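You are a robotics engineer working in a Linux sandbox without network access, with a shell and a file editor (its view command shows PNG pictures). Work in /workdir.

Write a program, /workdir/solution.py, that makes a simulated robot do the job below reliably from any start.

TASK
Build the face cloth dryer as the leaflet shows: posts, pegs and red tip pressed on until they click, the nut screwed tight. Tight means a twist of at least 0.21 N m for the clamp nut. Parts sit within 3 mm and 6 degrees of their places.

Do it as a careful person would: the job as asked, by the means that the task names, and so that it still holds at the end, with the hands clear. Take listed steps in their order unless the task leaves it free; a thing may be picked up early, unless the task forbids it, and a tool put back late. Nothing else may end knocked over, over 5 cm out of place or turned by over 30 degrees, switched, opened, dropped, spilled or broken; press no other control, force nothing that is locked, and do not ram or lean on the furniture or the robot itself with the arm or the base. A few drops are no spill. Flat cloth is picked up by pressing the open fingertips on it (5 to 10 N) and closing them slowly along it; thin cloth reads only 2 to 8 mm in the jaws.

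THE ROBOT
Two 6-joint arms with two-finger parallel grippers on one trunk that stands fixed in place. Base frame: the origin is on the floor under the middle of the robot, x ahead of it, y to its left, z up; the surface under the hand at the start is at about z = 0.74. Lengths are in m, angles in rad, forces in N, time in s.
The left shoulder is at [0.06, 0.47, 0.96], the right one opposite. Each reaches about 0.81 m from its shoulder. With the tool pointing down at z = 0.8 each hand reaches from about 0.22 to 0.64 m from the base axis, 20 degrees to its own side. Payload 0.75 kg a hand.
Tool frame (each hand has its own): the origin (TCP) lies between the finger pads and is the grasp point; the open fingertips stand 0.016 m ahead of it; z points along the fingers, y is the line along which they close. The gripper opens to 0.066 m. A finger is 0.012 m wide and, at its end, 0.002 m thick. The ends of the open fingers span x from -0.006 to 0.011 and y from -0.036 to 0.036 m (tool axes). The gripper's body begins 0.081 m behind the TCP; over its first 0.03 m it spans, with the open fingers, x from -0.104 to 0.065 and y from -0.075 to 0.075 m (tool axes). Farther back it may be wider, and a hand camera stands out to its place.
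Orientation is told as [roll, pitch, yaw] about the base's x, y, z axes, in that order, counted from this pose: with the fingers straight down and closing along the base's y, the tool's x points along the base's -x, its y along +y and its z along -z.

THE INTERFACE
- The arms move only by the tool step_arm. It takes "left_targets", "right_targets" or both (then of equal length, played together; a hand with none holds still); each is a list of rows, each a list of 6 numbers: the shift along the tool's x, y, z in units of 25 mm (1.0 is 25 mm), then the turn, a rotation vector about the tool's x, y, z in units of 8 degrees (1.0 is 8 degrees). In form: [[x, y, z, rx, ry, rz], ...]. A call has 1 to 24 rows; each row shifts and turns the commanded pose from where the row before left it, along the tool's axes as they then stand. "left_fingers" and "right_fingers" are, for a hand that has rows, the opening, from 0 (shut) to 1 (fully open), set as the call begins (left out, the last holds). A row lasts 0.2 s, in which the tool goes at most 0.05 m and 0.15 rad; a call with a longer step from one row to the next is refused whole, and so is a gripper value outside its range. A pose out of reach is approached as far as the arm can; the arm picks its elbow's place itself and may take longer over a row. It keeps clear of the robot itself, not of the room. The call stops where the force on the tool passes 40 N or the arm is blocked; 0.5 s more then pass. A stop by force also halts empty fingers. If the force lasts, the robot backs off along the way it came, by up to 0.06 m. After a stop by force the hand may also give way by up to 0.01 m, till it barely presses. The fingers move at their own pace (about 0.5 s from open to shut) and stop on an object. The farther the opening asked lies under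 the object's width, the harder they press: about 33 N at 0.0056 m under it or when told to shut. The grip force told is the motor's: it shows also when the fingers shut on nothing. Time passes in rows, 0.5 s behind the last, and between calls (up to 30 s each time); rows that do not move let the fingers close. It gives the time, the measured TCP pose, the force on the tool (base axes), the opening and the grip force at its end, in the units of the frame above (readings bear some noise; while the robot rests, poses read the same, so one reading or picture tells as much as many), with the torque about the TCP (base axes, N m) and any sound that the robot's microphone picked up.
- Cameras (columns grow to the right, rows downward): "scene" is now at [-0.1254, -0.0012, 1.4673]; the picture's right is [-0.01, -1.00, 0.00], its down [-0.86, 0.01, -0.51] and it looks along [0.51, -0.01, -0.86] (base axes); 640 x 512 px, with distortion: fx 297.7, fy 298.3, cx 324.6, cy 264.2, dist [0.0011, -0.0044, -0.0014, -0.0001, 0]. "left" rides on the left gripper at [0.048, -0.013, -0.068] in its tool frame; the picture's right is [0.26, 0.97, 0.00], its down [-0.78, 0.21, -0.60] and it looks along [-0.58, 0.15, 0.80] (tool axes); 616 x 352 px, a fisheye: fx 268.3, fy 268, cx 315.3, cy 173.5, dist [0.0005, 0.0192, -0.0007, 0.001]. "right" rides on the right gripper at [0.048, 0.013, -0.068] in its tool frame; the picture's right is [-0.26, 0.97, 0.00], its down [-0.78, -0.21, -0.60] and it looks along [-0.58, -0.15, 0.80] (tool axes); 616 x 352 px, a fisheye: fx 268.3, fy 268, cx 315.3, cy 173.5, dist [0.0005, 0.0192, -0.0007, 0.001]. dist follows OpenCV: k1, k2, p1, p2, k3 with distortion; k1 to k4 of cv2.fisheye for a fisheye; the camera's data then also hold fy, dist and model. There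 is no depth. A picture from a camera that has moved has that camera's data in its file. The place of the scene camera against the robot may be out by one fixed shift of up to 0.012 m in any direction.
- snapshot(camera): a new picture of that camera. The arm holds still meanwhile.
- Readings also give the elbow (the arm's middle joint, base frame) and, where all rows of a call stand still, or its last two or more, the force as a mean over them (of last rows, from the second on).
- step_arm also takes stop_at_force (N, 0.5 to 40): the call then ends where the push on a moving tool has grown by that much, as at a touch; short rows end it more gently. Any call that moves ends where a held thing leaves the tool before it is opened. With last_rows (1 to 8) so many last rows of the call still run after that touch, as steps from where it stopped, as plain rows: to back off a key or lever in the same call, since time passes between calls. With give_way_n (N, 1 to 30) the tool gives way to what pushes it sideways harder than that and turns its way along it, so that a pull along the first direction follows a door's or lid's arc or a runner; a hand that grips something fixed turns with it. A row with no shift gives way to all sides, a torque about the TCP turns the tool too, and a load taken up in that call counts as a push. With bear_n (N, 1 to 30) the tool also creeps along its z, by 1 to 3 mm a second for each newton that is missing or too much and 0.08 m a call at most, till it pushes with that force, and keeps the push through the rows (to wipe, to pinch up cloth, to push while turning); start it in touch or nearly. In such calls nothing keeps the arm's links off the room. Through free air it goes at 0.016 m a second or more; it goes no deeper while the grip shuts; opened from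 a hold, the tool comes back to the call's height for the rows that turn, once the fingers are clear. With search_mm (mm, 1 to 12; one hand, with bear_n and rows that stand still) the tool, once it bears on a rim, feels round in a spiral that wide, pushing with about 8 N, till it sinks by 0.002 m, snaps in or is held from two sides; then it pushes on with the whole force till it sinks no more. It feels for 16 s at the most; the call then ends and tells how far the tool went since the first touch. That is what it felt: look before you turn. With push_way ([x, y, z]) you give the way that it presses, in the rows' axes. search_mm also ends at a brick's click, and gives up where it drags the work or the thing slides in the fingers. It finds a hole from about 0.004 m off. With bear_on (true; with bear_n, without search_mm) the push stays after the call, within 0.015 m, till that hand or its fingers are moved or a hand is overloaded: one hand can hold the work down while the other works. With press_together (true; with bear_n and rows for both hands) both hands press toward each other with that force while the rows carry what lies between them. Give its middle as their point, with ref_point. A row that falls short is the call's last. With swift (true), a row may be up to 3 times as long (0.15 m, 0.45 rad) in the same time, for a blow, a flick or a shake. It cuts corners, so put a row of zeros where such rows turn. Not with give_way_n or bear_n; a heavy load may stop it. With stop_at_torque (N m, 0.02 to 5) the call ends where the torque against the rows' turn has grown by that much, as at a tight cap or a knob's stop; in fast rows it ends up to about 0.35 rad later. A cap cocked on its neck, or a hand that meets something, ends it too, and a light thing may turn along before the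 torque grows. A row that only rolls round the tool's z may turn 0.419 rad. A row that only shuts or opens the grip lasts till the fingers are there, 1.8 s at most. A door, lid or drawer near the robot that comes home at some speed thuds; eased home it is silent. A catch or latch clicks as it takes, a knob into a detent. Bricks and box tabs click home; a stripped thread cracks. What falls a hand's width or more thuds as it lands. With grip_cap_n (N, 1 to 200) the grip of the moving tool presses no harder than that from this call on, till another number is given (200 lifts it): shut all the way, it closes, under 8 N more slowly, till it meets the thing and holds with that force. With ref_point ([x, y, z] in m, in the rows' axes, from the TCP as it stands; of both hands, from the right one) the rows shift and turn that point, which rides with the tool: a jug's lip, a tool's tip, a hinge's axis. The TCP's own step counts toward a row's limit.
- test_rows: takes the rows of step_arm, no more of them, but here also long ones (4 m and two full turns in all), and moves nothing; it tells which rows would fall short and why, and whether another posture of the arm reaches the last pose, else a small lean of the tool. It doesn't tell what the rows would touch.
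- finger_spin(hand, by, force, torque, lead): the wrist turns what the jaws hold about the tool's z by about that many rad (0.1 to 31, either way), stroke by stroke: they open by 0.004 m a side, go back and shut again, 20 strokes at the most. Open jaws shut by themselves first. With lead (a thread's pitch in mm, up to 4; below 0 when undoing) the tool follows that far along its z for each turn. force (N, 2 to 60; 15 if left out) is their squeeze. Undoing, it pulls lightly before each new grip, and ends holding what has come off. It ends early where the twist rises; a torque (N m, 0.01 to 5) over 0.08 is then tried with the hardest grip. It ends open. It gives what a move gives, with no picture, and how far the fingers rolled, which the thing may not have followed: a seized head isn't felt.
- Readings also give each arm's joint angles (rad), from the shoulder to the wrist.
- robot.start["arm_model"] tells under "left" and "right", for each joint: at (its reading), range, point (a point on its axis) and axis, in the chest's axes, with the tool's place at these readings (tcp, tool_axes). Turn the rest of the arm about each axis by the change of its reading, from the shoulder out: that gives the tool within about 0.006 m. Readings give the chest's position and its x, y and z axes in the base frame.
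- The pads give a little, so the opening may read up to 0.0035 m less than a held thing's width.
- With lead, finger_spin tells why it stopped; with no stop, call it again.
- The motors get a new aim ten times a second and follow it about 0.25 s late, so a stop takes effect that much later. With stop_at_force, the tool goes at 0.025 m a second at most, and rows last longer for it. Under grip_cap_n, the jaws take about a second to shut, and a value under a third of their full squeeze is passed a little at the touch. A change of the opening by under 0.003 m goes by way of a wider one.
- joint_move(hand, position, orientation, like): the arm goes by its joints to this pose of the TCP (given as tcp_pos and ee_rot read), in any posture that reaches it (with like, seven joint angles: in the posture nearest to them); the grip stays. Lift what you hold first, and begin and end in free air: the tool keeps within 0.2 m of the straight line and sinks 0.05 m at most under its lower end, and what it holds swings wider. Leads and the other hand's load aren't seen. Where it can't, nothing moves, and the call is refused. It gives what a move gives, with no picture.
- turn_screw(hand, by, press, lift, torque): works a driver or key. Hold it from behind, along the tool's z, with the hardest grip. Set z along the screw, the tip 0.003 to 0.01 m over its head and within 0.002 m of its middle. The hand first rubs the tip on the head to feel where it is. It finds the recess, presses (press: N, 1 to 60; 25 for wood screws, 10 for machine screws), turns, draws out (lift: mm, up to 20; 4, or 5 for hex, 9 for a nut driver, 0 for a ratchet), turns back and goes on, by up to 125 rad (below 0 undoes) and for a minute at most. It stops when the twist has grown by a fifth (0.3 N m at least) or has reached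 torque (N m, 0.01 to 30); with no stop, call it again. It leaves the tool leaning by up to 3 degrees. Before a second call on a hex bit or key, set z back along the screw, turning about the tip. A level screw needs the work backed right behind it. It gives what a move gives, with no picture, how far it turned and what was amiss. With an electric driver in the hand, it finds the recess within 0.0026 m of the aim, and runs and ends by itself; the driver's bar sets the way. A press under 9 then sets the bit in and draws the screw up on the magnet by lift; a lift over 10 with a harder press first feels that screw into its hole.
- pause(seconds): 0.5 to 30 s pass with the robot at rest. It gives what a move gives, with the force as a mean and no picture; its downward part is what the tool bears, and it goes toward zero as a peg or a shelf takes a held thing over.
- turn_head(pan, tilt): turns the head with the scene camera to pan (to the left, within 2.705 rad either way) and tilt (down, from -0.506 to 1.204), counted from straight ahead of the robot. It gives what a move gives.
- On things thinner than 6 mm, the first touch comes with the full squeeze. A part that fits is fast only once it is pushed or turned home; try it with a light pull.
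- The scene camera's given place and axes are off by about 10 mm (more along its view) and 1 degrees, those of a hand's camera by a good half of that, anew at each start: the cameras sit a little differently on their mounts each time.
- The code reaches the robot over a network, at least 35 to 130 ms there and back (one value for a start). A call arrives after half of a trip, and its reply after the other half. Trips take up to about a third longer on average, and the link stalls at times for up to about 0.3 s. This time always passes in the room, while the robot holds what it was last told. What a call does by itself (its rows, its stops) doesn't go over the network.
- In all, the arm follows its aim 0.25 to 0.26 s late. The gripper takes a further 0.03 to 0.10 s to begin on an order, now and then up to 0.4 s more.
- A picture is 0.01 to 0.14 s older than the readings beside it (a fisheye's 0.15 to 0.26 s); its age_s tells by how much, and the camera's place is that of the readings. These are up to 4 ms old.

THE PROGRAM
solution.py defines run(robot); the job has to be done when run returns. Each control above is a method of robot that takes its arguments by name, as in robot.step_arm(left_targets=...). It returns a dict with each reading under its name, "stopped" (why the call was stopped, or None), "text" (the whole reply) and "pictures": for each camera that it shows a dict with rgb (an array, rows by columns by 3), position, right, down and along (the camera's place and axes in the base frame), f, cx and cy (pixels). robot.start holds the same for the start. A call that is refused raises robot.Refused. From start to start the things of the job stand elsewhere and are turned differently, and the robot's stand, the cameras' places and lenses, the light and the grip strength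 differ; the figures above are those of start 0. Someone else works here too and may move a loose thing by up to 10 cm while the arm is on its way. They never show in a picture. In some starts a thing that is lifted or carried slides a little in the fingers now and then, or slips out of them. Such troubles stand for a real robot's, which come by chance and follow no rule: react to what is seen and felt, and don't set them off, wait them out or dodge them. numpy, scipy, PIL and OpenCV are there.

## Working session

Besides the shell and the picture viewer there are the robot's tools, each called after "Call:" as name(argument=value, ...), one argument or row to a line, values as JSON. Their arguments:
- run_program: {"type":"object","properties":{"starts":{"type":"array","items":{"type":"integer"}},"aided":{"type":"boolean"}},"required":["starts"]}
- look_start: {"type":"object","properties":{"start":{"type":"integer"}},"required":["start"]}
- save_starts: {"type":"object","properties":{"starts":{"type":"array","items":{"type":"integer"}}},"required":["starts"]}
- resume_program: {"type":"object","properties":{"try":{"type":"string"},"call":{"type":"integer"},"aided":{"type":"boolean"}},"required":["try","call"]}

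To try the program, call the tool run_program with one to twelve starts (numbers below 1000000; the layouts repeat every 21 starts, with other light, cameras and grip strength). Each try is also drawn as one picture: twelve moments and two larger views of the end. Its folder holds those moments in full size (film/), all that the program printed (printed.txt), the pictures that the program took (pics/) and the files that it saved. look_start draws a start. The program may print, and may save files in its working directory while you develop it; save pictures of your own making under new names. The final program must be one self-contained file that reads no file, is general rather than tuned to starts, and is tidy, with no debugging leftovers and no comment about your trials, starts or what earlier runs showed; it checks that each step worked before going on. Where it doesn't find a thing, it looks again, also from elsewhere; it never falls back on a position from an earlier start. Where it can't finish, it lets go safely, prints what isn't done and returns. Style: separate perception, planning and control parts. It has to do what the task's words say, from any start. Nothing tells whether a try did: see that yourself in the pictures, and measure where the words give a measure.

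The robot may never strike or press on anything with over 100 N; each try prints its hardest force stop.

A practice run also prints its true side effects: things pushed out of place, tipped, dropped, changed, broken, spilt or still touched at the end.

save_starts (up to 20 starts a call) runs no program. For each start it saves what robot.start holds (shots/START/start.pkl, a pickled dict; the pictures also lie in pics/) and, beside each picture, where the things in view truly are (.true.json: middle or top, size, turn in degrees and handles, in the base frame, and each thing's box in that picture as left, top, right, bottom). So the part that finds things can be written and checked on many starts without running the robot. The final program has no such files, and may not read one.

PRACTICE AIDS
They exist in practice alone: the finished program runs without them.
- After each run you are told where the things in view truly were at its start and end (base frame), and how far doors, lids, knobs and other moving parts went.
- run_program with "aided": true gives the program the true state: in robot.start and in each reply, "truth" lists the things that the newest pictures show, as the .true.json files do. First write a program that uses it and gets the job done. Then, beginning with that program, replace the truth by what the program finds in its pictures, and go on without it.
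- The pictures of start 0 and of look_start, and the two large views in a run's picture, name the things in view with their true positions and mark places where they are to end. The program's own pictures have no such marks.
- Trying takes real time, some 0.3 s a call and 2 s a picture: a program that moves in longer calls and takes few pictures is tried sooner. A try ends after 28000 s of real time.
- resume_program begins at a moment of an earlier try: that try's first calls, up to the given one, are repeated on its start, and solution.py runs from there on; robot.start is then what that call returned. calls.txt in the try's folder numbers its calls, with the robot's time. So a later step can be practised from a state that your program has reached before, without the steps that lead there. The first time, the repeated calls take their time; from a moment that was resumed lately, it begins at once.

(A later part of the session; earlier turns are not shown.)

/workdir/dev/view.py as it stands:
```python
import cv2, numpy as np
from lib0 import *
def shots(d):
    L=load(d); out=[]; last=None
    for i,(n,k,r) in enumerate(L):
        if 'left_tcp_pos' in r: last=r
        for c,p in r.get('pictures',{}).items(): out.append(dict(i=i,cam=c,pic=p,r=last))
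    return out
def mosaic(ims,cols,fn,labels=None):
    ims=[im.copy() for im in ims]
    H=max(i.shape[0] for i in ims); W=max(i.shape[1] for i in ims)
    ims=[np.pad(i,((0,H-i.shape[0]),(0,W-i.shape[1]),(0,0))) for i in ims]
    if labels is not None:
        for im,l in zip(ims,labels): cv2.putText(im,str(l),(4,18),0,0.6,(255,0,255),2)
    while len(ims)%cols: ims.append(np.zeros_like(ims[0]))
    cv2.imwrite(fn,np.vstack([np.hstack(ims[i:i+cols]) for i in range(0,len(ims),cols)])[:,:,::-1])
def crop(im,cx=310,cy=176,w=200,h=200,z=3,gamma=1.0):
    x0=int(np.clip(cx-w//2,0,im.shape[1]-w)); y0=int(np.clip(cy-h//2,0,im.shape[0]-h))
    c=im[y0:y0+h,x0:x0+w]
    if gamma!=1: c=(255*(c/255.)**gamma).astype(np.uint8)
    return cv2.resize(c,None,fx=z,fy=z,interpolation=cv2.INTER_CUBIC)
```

```bash
cd /workdir; ls runs; cat runs/017_start0/notes.txt | cut -c1-220
```

```text
002_start1
003_start0
004_start0
005_start0
006_start0
007_start0
007_start1
007_start2
007_start3
008_start0
008_start21
008_start42
009_start0
010_start0
011_start0
012_start0
013_start0
014_start0
015_start0
016_start0
017_start0
[86 146s 2c]  pick dish 0.82 left [[0.38, 0.0]]
[88 152s 2c]   look dish 0.93 [-1.2 -1.2  0.2  0.   0.1 -0. ]
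[93 159s 2c]   grip dish left miss [-0.5  0.6  0.4] width 38.6/40.6
[100 174s 3c]   joint [0.8  0.92] [ 0.1  0.3  1.1 -0.  -0.  -0.2] [-3.1 -2.8 -0.3  0.5 -0.6 -0.1] astray [ 5.9 -1.6 39.   0.6 -0.9 -0.3]
[103 176s 3c]   joint [0.79 0.89] [ 0.8 -2.1  1.  -0.2  0.  -0.2] [ 0.2  0.3  0.4  0.2 -0.1 -0. ] astray [-0.1  0.4 29.5  0.2 -0.2 -0.3]
[109 183s 3c]   before [ 2.   0.2 23.   0.  -0.2  0.1]
[110 184s 3c]   lower  [-1.8 -0.8 22.3  0.   0.5  0.5]
[111 188s 3c]   stir   [-1.  -0.8 21.8  0.   0.4 -0.2]
[112 193s 3c]   stir   [-0.6 -2.2 21.4  0.  -0.3  0.3]
[115 194s 4c]   joint [0.81 0.9 ] [ 0.2 -1.6  1.4  2.9  1.8 -0. ] [-0.1  0.1  0.1  0.1 -0.1 -0. ] astray [ 0.9 -0.5 24.5  0.9 -4.5  0. ]
[121 200s 4c]   before [-0.8 -0.3 29.5 -0.1  0.4  0. ]
[122 203s 4c]   lower  [-3.1 -0.8 22.6 -0.1  0.9  0.1]
[123 207s 4c]   stir   [-1.4 -2.4 22.2  0.4  0.4  0.6]
[124 211s 4c]   stir   [-0.  -9.3 22.4  0.1  0.2  1.4]
[127 212s 4c]   joint [0.81 0.86] [ 0.7 -2.3  1.2  0.7  0.3  0.2] [ 0.3 -0.2 -0.1  0.   0.   0. ] astray [ 2.3  0.8 24.5  0.1 -1.7  0.3]
[131 217s 4c]   before [ 0.2 -0.1 26.9  0.1 -0.2 -0.1]
[132 219s 4c]   lower  [-0.8 -1.  21.8  0.   0.1  0.1]
[133 223s 4c]   stir   [-0.6 -2.1 20.7  0.1  0.5  0.6]
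[134 228s 4c]   stir   [ 2.8 -1.4 15.2 -0.1 -0.9 -0. ]
[135 229s 4c]   drive  [ 1.3 -1.4  1.8  0.1 -0.4  0. ]
[136 230s 4c]   press  4 [ 1.3 -1.4  1.5  0.1 -0.4  0.1]
[139 231s 5c]   joint [0.86 0.86] [ 0.4 -0.8  1.9  2.   0.9 -0.2] [ 0.7  0.3 -0.7 -0.8  0.1  3.5] astray [ 0.6 -0.4  4.  -0.5 -3.4 -3.6]
[143 235s 5c]   joint [0.72 0.9 ] [-0.1  0.5 -3.8 -2.7 -0.5 -0.2] [ 0.1  0.8  0.3  0.4  0.  -0.1] astray [ 0.5 -0.2 -0.2  0.2 -0.4 -3.7]
[143 235s 5c] CHECK dish1
[143 235s 5c]  pick short post 0.47 left [[0.31, 0.18], [0.31, 0.18], [0.31, 0.18]]
[148 247s 6c]   look short post 0.90 [ 0.4  0.2  0.3 -1.   0.2 -0. ]
[154 254s 6c]   grip short post left miss [-0.4 -0.1  0.6] width 17.9/19.0
[155 256s 6c]   direct 0.32 handover 1.86
[161 271s 6c]   joint [0.83 0.88] [ 0.3 -0.3 -0.3  0.2  0.9  0.3] [ 0.7  1.5 -0.6 -0.3 -0.2  0.6] astray [ 2.4 -0.2 34.9 -1.8  0.  -0.8]
[164 272s 7c]   joint [0.84 0.88] [ 1.5 -0.1 -0.3 -0.1 -0.  -0.1] [ 0.4  0.5 -0.   0.1  0.1  0.4] astray [-0.9  1.6 29.1  0.1  0.2 -0.5]
[170 279s 7c]   before [ 0.7 -1.5 22.7 -0.2  0.1 -0.2]
[171 281s 7c]   lower  [ 1.5  1.5 21.5  0.4  0.  -0.4]
[172 285s 7c]   stir   [ 1.8  0.1 19.2 -0.1 -0.  -0.2]
[173 289s 7c]   stir   [ 1.7 -0.3 16.8 -0.   0.1 -0.1]
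[174 291s 7c]       step_arm ['heard: snap']
[174 291s 7c]   drive  [ 1.6 -0.8  0.6 -0.1  0.  -0.1]
[175 292s 7c]   press  4 [ 1.7 -0.8  0.6 -0.1 -0.  -0.2]
[176 293s 7c]   press  8 [ 1.5 -1.   0.5  0.  -0.   0.1]
[177 295s 7c]   press  12 [ 1.4 -0.9  0.4 -0.   0.   0.3]
[178 296s 7c]   press  16 [ 1.4 -1.   0.4 -0.1  0.   0.3]
[179 297s 7c]   press  20 [ 1.5 -1.1  0.3 -0.2 -0.2  0.2]
[180 298s 7c]   press  25 [ 1.5 -1.1  0.3 -0.2 -0.1  0.2]
[183 300s 7c]   joint [0.89 0.93] [1.4 0.1 0.1 0.1 0.1 0. ] [-0.4 -0.2 -0.2 -0.2 -0.1 -1.3] astray [-0.1  0.   0.7 -0.2  0.2  1.6]
[187 303s 7c]   joint [0.95 0.93] [ 0.1 -0.3  0.3 -0.   0.1  0.2] [ 0.3 -0.3  0.3  0.1 -0.  -0.6] astray [-0.  -0.1  0.7 -0.2  0.   2.4]
[187 303s 7c] CHECK shortpost1
[187 303s 7c]  pick coupler 0.07 right [[0.07, 0.0]]
[195 318s 8c]   look coupler 0.93 [-0.4  0.8  0.8 -0.4  0.6 -2.6]
[198 322s 8c]   grip coupler right miss [0.7 0.2 0.3] width 25.4/26.8
[206 336s 9c]   joint [0.75 0.8 ] [-1.2  0.4  1.   0.3  0.4 -1.4] [-1.3  0.8  1.5 -0.1  0.3 -0.4] astray [ 3.6  0.9 30.8 -0.4 -0.5 -0.8]
[209 338s 9c]   joint [0.77 0.85] [-1.3  0.4  0.4 -0.5  0.1 -1.8] [-0.1  0.3 -0.   0.2  0.   0.2] astray [ 2.9 -1.9 21.3  0.5 -1.  -2. ]
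[213 342s 9c]   before [-0.5  0.4 18.9 -0.   0.1 -0.2]
[214 344s 9c]   lower  [-2.5  0.7 14.3  0.   0.4 -0.4]
[215 349s 9c]   stir   [-1.   0.8 11.3  0.2  0.2 -0. ]
[216 350s 9c]   drive  [-1.1  0.9  1.1  0.1  0.5 -0. ]
[217 351s 9c]   press  4 [-1.   1.   0.9  0.1  0.5 -0.2]
[220 352s 10c]   joint [0.84 0.86] [-1.7  0.1  0.4 -1.1  0.3 -1.8] [-0.3 -0.1  0.  -0.3  0.  -0.5] astray [ 0.   0.1  1.5  0.6 -0.2 -1.5]
[224 356s 10c]   joint [0.87 0.89] [ 0.4 -0.4 -0.4 -0.4  0.5 -1.1] [ 0.6 -0.5 -0.2 -0.3  0.  -0.1] astray [ 0.6  0.4  1.2  0.3 -0.6 -2.5]
[224 356s 10c] CHECK coupler1
[224 356s 10c]  pick threaded post 0.37 left [[0.2, 0.28], [0.2, 0.28], [0.2, 0.28]]
[230 366s 10c]   look threaded post 0.81 [-0.6 -1.5  0.4 -1.1  0.5 -0.3]
[235 373s 10c]   grip threaded post left miss [ 0.  -1.   1.1] width 17.9/19.0
[236 374s 11c]   direct 0.20 handover 1.89
[242 386s 11c]   joint [0.85 0.91] [-1.   2.7  0.8  1.3  1.   1.1] [-0.1 -0.6 -1.8  0.9  0.1 -2. ] astray [-0.4 -5.  37.3 -0.7 -0.4  3. ]
[245 388s 11c]   joint [0.84 0.84] [ 2.  -0.5 -1.1 -0.2 -0.3 -0. ] [ 0.9  0.4 -0.8  0.8 -0.3 -0.7] astray [-1.9 -1.7 16.7  0.  -0.5  0.8]
[251 395s 11c]   before [ 0.2  0.2 17.  -0.1 -0.  -0.2]
[252 397s 11c]       step_arm ['heard: snap']
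[252 397s 11c]   lower  [-0.1  2.4 15.8  0.6  0.1 -0.1]
[253 401s 11c]   stir   [-0.3  1.  15.7  0.6 -0.1  0.1]
[254 406s 11c]   stir   [ 1.5 -2.  11.9 -0.2 -0.1 -0.1]
[255 407s 11c]   drive  [ 1.  -0.9 -0.1 -0.2  0.2 -0.1]
[256 408s 11c]       step_arm ['heard: snap']
[256 408s 11c]   press  4 [ 1.4 -1.4 -1.1 -0.3 -0.1 -0.2]
[257 410s 11c]   press  8 [ 1.4 -1.7 -1.2 -0.5  0.1  0. ]
[258 411s 11c]   press  12 [ 1.4 -1.6 -1.2 -0.5 -0.  -0.2]
[259 412s 11c]   press  16 [ 1.3 -1.7 -1.2 -0.5 -0.  -0.2]
[260 414s 12c]   press  20 [ 1.2 -1.6 -1.2 -0.5 -0.  -0.2]
[261 415s 12c]   press  25 [ 1.2 -1.7 -1.3 -0.5 -0.1 -0.2]
[264 416s 12c]   joint [0.74 0.75] [ 2.2 -0.6 -0.  -0.7 -0.5 -0.2] [ 0.1 -0.4 -0.9  0.1  0.2 -1.9] astray [-0.1 -0.5 -0.2  0.4  0.1  1.5]
[268 420s 12c]   joint [0.8  0.92] [-0.  -0.4  0.3 -0.3 -0.5  0.4] [ 0.1 -0.6 -0.3 -0.8 -0.9 -0.5] astray [-0.1 -0.3  0.3 -0.2  0.1  2.3]
[268 420s 12c] CHECK threadedpost1
[268 420s 13c]  pick hub 0.79 left [[0.26, 0.05]]
[273 426s 13c]   look hub 0.88 [ 1.7  1.3 -0.4  0.3 -0.2  0.5]
[277 432s 13c]   grip hub left miss [ 0.9  0.3 -0.3] width 26.6/28.0
[284 446s 14c]   joint [0.8  0.87] [ 0.3  1.   0.1 -0.3 -0.1 -0. ] [-0.5  0.  -1.7 -0.2  0.1 -1.5] astray [ 1.1 -1.  82.9  0.2 -0.9  1.4]
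[287 448s 14c]   joint [0.79 0.88] [ 1.3 -0.4 -0.2 -0.2  0.1 -0.2] [ 0.8  0.6  0.7 -0.2 -0.  -0.3] astray [-0.2 -1.7 67.9  0.6 -1.2  0.2]
[291 451s 14c]   joint [0.73 0.94] [ 1.6 -0.3 -0.2 -0.  -0.1  0. ] [-0.1  0.2  0.7  0.1  0.5 -0.1] astray [-0.4 -0.9 40.1 -0.7  0.  -0. ]
[297 458s 14c]   before [ 0.6 -0.7 36.7  0.1 -0.1  0.1]
[298 459s 14c]   lower  [-0.1 -0.1 34.7 -0.1  0.5 -0.1]
[299 464s 14c]   stir   [ 0.1 -0.6 34.7 -0.1  0.2  0.2]
[300 468s 14c]   stir   [ 0.2  2.2 24.4  0.6 -0.5  0.1]
[301 470s 14c]   drive  [-0.8  1.9  0.8  0.3 -0.  -0.1]
[302 471s 14c]   press  4 [-0.7  1.9  0.6  0.1 -0.1 -0.1]
[305 472s 15c]   joint [0.78 0.74] [ 1.4 -0.4 -0.1 -0.  -0.  -0.1] [-0.8 -1.5  0.8  0.2  0.1  0.4] astray [ 0.9 -0.  -0.   0.2 -0.1 -0.6]
[309 476s 15c]   joint [0.8 0.9] [-0.2 -0.  -0.2 -0.2 -0.8  0.3] [ 0.6  0.7 -0.3 -0.1 -0.4  0.4] astray [ 0.1  0.2  0.1 -0.2 -0.  -0.8]
[309 476s 15c] CHECK hub1
```

```bash
cd /workdir; wc -l src/*.py dev/harness.py dev/core.py; cat src/k_task.py
```

```text
   338 src/a_geometry.py
    72 src/b_kinematics.py
   178 src/c_shapes.py
   440 src/d_vision.py
   238 src/e_search.py
   182 src/f_clearance.py
   114 src/g_parts.py
   313 src/h_planner.py
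   244 src/i_control.py
   147 src/j_scout.py
   369 src/k_task.py
    66 dev/harness.py
    72 dev/core.py
  2773 total


# ======================================================================
# The job
# ======================================================================

def note(*words):
    print(*words)


class Builder:
    ATTEMPTS = 6

    def __init__(self, robot):
        self.rng = np.random.default_rng(0)
        self.world = World(make_hands(robot.start))
        self.link = Link(robot, self.world.hands)
        self.planner = Planner(self.world, self.rng)
        self.mover = Mover(self.link, self.world, self.rng)
        self.scout = Scout(self.link, self.world, self.planner, self.mover, self.rng)
        self.servos = self.mover.servos

    # ---- taking, handing over and putting down

    def close_on(self, hand, part, grip, width, gap):
        """Bring the open fingers from where they hover onto a grip and shut them."""
        servo, goal = self.servos[hand], part.pose @ grip
        servo.line(goal @ shift(z=-14 * MM), opening=width + 2 * gap)
        servo.settle(goal @ shift(z=-11 * MM), np.array([1.2, 1.2, 3]) * MM, 2)
        servo.line(goal, step=5 * MM)
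        servo.settle(goal, np.array([1.8, 1.8, 1.3]) * MM, 2)
        x, y, z = (inv(goal) @ hand.tool)[:3, 3]
        servo.fingers(0)
        note("  grip", part.name, hand.name, "miss", np.round([x / MM, y / MM, z / MM], 1), "width %.1f/%.1f" % (hand.opening / MM, width / MM))
        if not -5 * MM < hand.opening - width < 3.5 * MM:
            servo.fingers(width + 2 * gap)
            servo.line(hand.tool @ shift(z=-self.planner.HOVER))
            part.failures += 1
            raise Trouble(f"the fingers missed the {part.name}")
        hand.load, hand.grip, hand.width = part, grip @ shift(x, 0, z), width

    def let_go(self, hand, gap=Kind.GAP):
        servo, hand.load = self.servos[hand], None
        servo.fingers(hand.width + 2 * gap)
        servo.line(hand.tool @ shift(z=-self.planner.BACK - 5 * MM))

    def check_load(self, hand):
        if hand.load and hand.opening < hand.width - 6 * MM:
            raise Slipped(hand)

    def recover(self):
        """Bring what is known up to date after a trouble."""
        for hand in self.world.hands:
            if hand.load and hand.opening < hand.width - 6 * MM:
                part, hand.load = hand.load, None
                place, part.pose = part.middle, None
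                self.scout.search_missing(place)

    def take(self, part, choices, i):
        """Close on a part that lies on the table; False if it was not where it had been seen."""
        hand, kind = choices.hand, part.kind
        part.pose = expected = choices.poses[i]
        hover = expected @ kind.grips[i] @ shift(z=-self.planner.HOVER)
        q, narrow = hand.nearest(hover, choices.postures[i]), kind.widths[i] + 2 * choices.gaps[i]
        roomy = gripper_room(hover[None], WIDE_OPEN, self.world.obstacles())[0] > 7 * MM
        self.mover.make_room(hand, [q, choices.postures[i]])
        self.mover.travel(hand, q, WIDE_OPEN if roomy else narrow)
        share, = self.scout.measure([self.link.picture(hand)], {part: spread([3, 3, 1], [3, 3, 4])})
        note("  look", part.name, "%.2f" % share, np.round(offset(part.pose, expected) / ([MM] * 3 + [DEG] * 3), 1))
        if share < self.scout.SURE and part.colour:
            part.pose = None
            self.scout.search_missing(apply(expected, part.shape.middle))
            return False
        if part.shape.differs(part.pose, expected):
            return False
        self.close_on(hand, part, kind.grips[i], kind.widths[i], choices.gaps[i])
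        return True

    def pick(self, part, choices, i):
        if not self.take(part, choices, i):
            return None
        hand = choices.hand
        self.servos[hand].line(raised(hand.tool, self.planner.LIFT + 3 * MM))
        self.check_load(hand)
        return hand

    def put_down(self, hand, spots):
        """Put the held part on the first of these spots that the hand can reach."""
        part, servo = hand.load, self.servos[hand]
        for poses in spots:
            choice = self.planner.placings(hand, part, poses, joining=False, held=True)
            if np.isfinite(choice.costs[0]):
                break
        else:
            raise Trouble(f"there is no place for the {part.name}")
        q = hand.nearest(raised(choice.poses[0], self.planner.LIFT) @ hand.grip, choice.postures[0])
        self.mover.make_room(hand, [q, choice.postures[0]])
        self.mover.travel(hand, q)
        servo.line(raised(choice.poses[0], 7 * MM) @ hand.grip)
        servo.line(raised(choice.poses[0], -2 * MM) @ hand.grip, step=3 * MM)
        rested = shift(*(part.middle - apply(choice.poses[0], part.shape.middle)) * [1, 1, 0]) @ choice.poses[0]
        self.let_go(hand, choice.gaps[0])
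        part.pose = rested

    def hand_over(self, giver, costs, copies):
        """Pass the held part to the other hand, in the cheapest of its grips that both arms can meet for."""
        part, taker = giver.load, giver.other
        kind = part.kind
        for i in varied(kind.grips, costs, 8):
            grip = kind.shape.copies[copies[i]] @ kind.grips[i]
            meeting = self.planner.meeting(giver, grip)
            if meeting:
                break
        else:
            raise Trouble(f"the hands cannot meet to pass the {part.name}")
        self.mover.make_room(giver, [meeting[0]])
        self.mover.travel(giver, meeting[0])
        hover = taker.nearest(part.pose @ grip @ shift(z=-self.planner.HOVER), meeting[1])
        self.mover.travel(taker, hover, 50 * MM, may_send_away=False)
        pictures = [self.link.picture(giver), self.link.picture(taker)]
        before = part.pose
        share, = self.scout.measure(pictures, {part: held_doubt(giver) + spread(2.5, 0.5)}, anchor=1)
        note("  meet", part.name, "%.2f" % share, np.round(offset(part.pose, before) / ([MM] * 3 + [DEG] * 3), 1))
        giver.grip = inv(part.pose) @ giver.tool
        self.close_on(taker, part, grip, kind.widths[i], kind.GAP)
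        self.let_go(giver)
        self.check_load(taker)
        return taker

    def ferry_spots(self, part, onward):
        """Free places, best first, from which a hand can take the part on to its seat; and what that costs."""
        hands = [hand for hand in self.world.hands if np.isfinite(onward[hand]).any()]
        receiver = min(hands, key=lambda hand: onward[hand].min())

        def rate(places):
            far = [np.linalg.norm((places - hand.shoulder)[:, :2], axis=1) for hand in (receiver, receiver.other)]
            near_part = np.linalg.norm((part.middle - receiver.shoulder)[:2]) < 0.7
            return 3 * ramp(far[0], 0.48, 0.75) ** 2 + (0.2 if near_part else 2) * ramp(far[1], 0.5, 0.75) ** 2

        spots = self.planner.spots(part, rate, 6)
        costs = [self.planner.best_pick([part], onward, poses[:1])[0] for poses in spots]
        return [(costs[i], spots[i]) for i in np.argsort(costs) if np.isfinite(costs[i])]

    def fetch(self, parts, places):
        """Get one of these like parts into a hand, in a grip that is fit for joining it at one of the places."""
        planner, kind = self.planner, parts[0].kind
        goals = [parent.pose @ seat for parent, seat in places]
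        levels = planner.prospects(parts[0], goals)
        hand, handovers = next((hand for hand in self.world.hands if hand.load), None), 0
        for _ in range(10):
            if not hand:
                known = [part for part in parts if part.pose is not None and not part.parent]
                if not known:
                    raise Trouble(f"no {parts[0].name} is to be found")
                cost, part, choices, i = planner.best_pick(known, levels[-1])
                note(" pick", parts[0].name, "%.2f" % cost, choices and choices.hand.name,
                     [[round(float(level[h].min()), 2) for h in self.world.hands] for level in levels])
                if kind.stands and cost > planner.REGRASP + 0.5:
                    if self.ferry(known[0], levels[0], cost):
                        continue
                if not np.isfinite(cost):
                    raise Trouble(f"there is no way to take the {parts[0].name}")
                hand, handovers = self.pick(part, choices, i), 0
                continue
            direct = planner.placings(hand, hand.load, goals, joining=True, held=True).costs[0]
            if kind.stands:
                return hand
            costs, copies = planner.partners(kind, hand.grip, hand.width)
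            costs = costs + planner.HANDOVER + kind.weakness + levels[1 if handovers % 3 == 0 else 0][hand.other]
            note("  direct %.2f handover %.2f" % (direct, costs.min()))
            if np.isfinite(direct) and direct <= costs.min() + 0.2:
                return hand
            hand, handovers = self.hand_over(hand, costs, copies), handovers + 1
        raise Trouble(f"the {parts[0].name} could not be brought into a good grip")

    def ferry(self, part, onward, direct_cost):
        """Move a part to where it is easier to take, if that is worth it."""
        for cost, poses in self.ferry_spots(part, onward):
            ends = {hand: self.planner.placings(hand, part, poses, joining=False).costs for hand in self.world.hands}
            first, _, choices, i = self.planner.best_pick([part], ends)
            note("  ferry %.2f + %.2f" % (first, cost))
            if 0.5 * first + self.planner.REGRASP + cost < direct_cost:
                hand = self.pick(part, choices, i)
                if hand:
                    self.put_down(hand, [poses])
                return True
        return False

    def relocate(self, part, keep_off):
        """Move a loose part out of the way."""
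        spots = self.planner.spots(part, lambda places: 3 * np.linalg.norm(places - part.middle, axis=1), 5, keep_off)
        for poses in spots:
            ends = {hand: self.planner.placings(hand, part, poses, joining=False).costs for hand in self.world.hands}
            cost, _, choices, i = self.planner.best_pick([part], ends)
            if np.isfinite(cost):
                hand = self.pick(part, choices, i)
                if hand:
                    self.put_down(hand, [poses] + spots)
                return
        raise Trouble(f"the {part.name} cannot be moved out of the way")

    # ---- the foot

    def place_foot(self):
        """Slide the foot to where both hands can work on it, once the way is clear."""
        world, foot = self.world, self.world.foot
        site = self.planner.foot_site()
        note("site", site, "from", foot.pose[:3, 3])
        for _ in range(16):
            way = site - foot.pose[:3, 3] * [1, 1, 0] - EZ * site[2]
            if np.linalg.norm(way) < 8 * MM:
                return
            lane = [foot.moved(shift(*way * share) @ foot.pose) for share in np.linspace(0.1, 1, 10)]
            blocking = [part for part in world.loose() if part.kind.cloud.room(part.pose[None], lane, 9 * MM)[0] < 8 * MM]
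            if blocking:
                part = min(blocking, key=lambda part: part.failures)
                self.relocate(part, lane + [Body("", slab_shape(-150, 150, -150, 150, 0, 30), pose=lane[-1].pose)])
            else:
                self.slide_foot(way)
        raise Trouble("the foot could not be brought to its place")

    def slide_foot(self, way):
        foot, best = self.world.foot, (np.inf,)
        for hand in self.world.hands:
            choices = self.planner.pickings(hand, foot)
            ends = shift(*way) @ choices.poses @ foot.kind.grips
            costs = choices.costs + hand.strain(hand.nearest(ends, choices.postures)) + foot.kind.flaws
            costs += np.where(gripper_room(ends, WIDE_OPEN, self.world.obstacles(foot)) > 5 * MM, 0, np.inf)
            best = min(best, (costs.min(), choices, costs.argmin()), key=lambda option: option[0])
        if not np.isfinite(best[0]):
            raise Trouble("no hand can slide the foot")
        if not self.take(foot, *best[1:]):
            return
        hand = best[1].hand
        servo, goal, level = self.servos[hand], shift(*way) @ hand.tool, foot.pose
        try:
            servo.line(goal)
            servo.settle(goal, np.array([4, 4, 20]) * MM, 6)
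            servo.relax()
        finally:
            self.let_go(hand, 8 * MM)
            foot.pose = shift(*(foot.pose[:2, 3] - level[:2, 3])) @ level
        share, = self.scout.measure([self.link.picture(hand)], {foot: spread([5, 5, 0.5], [0.2, 0.2, 12])}, far=20)
        note("  foot %.2f" % share, foot.pose[:3, 3])

    # ---- joining

    def add(self, name, places):
        """Join one more part of this name; give the place that it took."""
        for _ in range(self.ATTEMPTS):
            try:
                return Joining(self, self.fetch(self.world.parts[name], places), places).run()
            except Trouble as trouble:
                print("trying again:", trouble)
                self.recover()
        raise Trouble(f"the {name} could not be joined")


def fmt(twist):
    return np.round(twist / ([MM] * 3 + [DEG] * 3), 1)


class Joining:
    """Puts the part that a hand holds on its seat, while the other hand watches."""

    def __init__(self, builder, hand, places):
        self.builder, self.hand, self.part, self.servo = builder, hand, hand.load, builder.servos[hand]
        self.kind, self.world, self.link = self.part.kind, builder.world, builder.link
        self.choice = builder.planner.placings(hand, self.part, [parent.pose @ seat for parent, seat in places], joining=True, held=True)
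        if not np.isfinite(self.choice.costs[0]):
            raise Trouble(f"the {self.part.name} cannot be joined in this grip")
        self.place = places[self.choice.which[0]]
        self.parent = self.place[0]
        self.seat = inv(self.parent.pose) @ self.choice.poses[0]
        self.watched = False

    @property
    def home(self):
        return self.parent.pose @ self.seat

    def tool_at(self, height):
        return self.home @ shift(z=height) @ self.hand.grip

    def astray(self):
        """The twist from the seat to the part, in the seat's axes."""
        return offset(inv(self.home) @ self.part.pose, np.eye(4))

    def look(self, doubt=None):
        """Measure the part and its counterpart against each other; tell whether both are confirmed."""
        hand, part, parent = self.hand, self.part, self.parent
        pictures = [self.link.picture(eye) for eye in (hand, hand.other)[:1 + self.watched]]
        before = part.pose, parent.pose
        shares = self.builder.scout.measure(pictures, {part: held_doubt(hand) if doubt is None else doubt,
                                                       parent: spread([2.5, 2.5, 2], [0.8, 0.8, 3])})
        for body in self.world.built():
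            if body not in (part, parent):
                body.pose = shift(*(parent.pose - before[1])[:3, 3]) @ body.pose
        if hand.load:
            hand.grip = inv(part.pose) @ hand.tool
        note("  joint", np.round(shares, 2), fmt(offset(part.pose, before[0])), fmt(offset(parent.pose, before[1])), "astray", fmt(self.astray()))
        return min(shares) > Scout.SURE

    def approach(self):
        hand, kind, mover = self.hand, self.kind, self.builder.mover
        postures = [hand.nearest(T, self.choice.postures[0]) for T in
                    (self.tool_at(kind.entry), self.tool_at(0), self.tool_at(0) @ shift(z=-Planner.BACK), self.tool_at(kind.clear + 20 * MM))]
        mover.make_room(hand, postures)
        mover.travel(hand, postures[-1])
        points = apply(self.home, grid([-0.006, -0.006, 0.004], [0.006, 0.006, kind.entry + 0.016], 0.012).reshape(-1, 3))
        self.watched = self.builder.scout.watch(hand.other, points, hand, postures)
        self.look()

    def hover(self, height, tolerance):
        """Come down to a height over the seat, centred to within the tolerance."""
        point = apply(inv(self.hand.grip), np.zeros(3))
        self.servo.line(self.tool_at(height + 2 * MM))
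        self.servo.settle(self.tool_at(height), np.array([tolerance, tolerance, 2 * MM]), 5, point)

    def stir(self, height, force, radius, turns=2):
        """Bear towards a height over the seat while the push leans round in circles."""
        angles = np.arange(turns * 8) * np.pi / 4
        swell = radius * np.minimum(1, np.arange(1, len(angles) + 1) / 6)[:, None]
        forces = np.vstack([np.c_[swell * np.c_[np.cos(angles), np.sin(angles)], np.full(len(angles), -force)], [[0, 0, -force]] * 2])
        return self.servo.press(self.part.pose[:3, 3], forces @ self.home[:3, :3].T, [self.tool_at(height)] * len(forces))

    def enter(self):
        """Lower the part past the mouth of the joint; tell whether it went in."""
        entry = self.kind.entry
        self.hover(entry + 3 * MM, 0.7 * MM)
        note("  before", fmt(self.astray()))
        self.servo.line(self.tool_at(entry - 6 * MM), step=2 * MM, learn=False)
        note("  lower ", fmt(self.astray()))
        for radius in (2, 3.5):
            if self.astray()[2] > entry - 3.5 * MM:
                self.stir(entry - 5 * MM, 2, radius)
                note("  stir  ", fmt(self.astray()))
        return self.astray()[2] < entry - 3.5 * MM

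    def drive(self):
        """Push the part down to its seat, and on till it clicks if it is one that does."""
        clicks, down = self.link.clicks, -self.home[:3, 2]
        self.servo.line(self.tool_at(0), step=4 * MM, learn=False)
        note("  drive ", fmt(self.astray()))
        for force in (4, 8, 12, 16, 20, 25) if self.kind.clicks else (4,):
            if self.link.clicks == clicks:
                self.servo.press(self.part.pose[:3, 3], [down * force] * 3, [self.tool_at(0)] * 3)
                note("  press ", force, fmt(self.astray()))
        self.servo.relax()

    def run(self):
        hand, kind, part = self.hand, self.kind, self.part
        self.approach()
        if kind.clear > kind.entry:
            self.servo.line(self.tool_at(kind.clear + 8 * MM))
            self.look()
            self.hover(kind.clear + 3 * MM, 1 * MM)
        for _ in range(4):
            self.servo.line(self.tool_at(kind.entry + 8 * MM))
            self.look()
            if self.enter():
                break
        else:
            raise Trouble(f"the {part.name} does not go in")
        self.drive()
        self.look()
        self.builder.let_go(hand, self.choice.gaps[0])
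        part.parent, part.seat = self.parent, self.seat
        self.look(spread([2, 2, 4], [2, 2, 4]))
        return self.place
```

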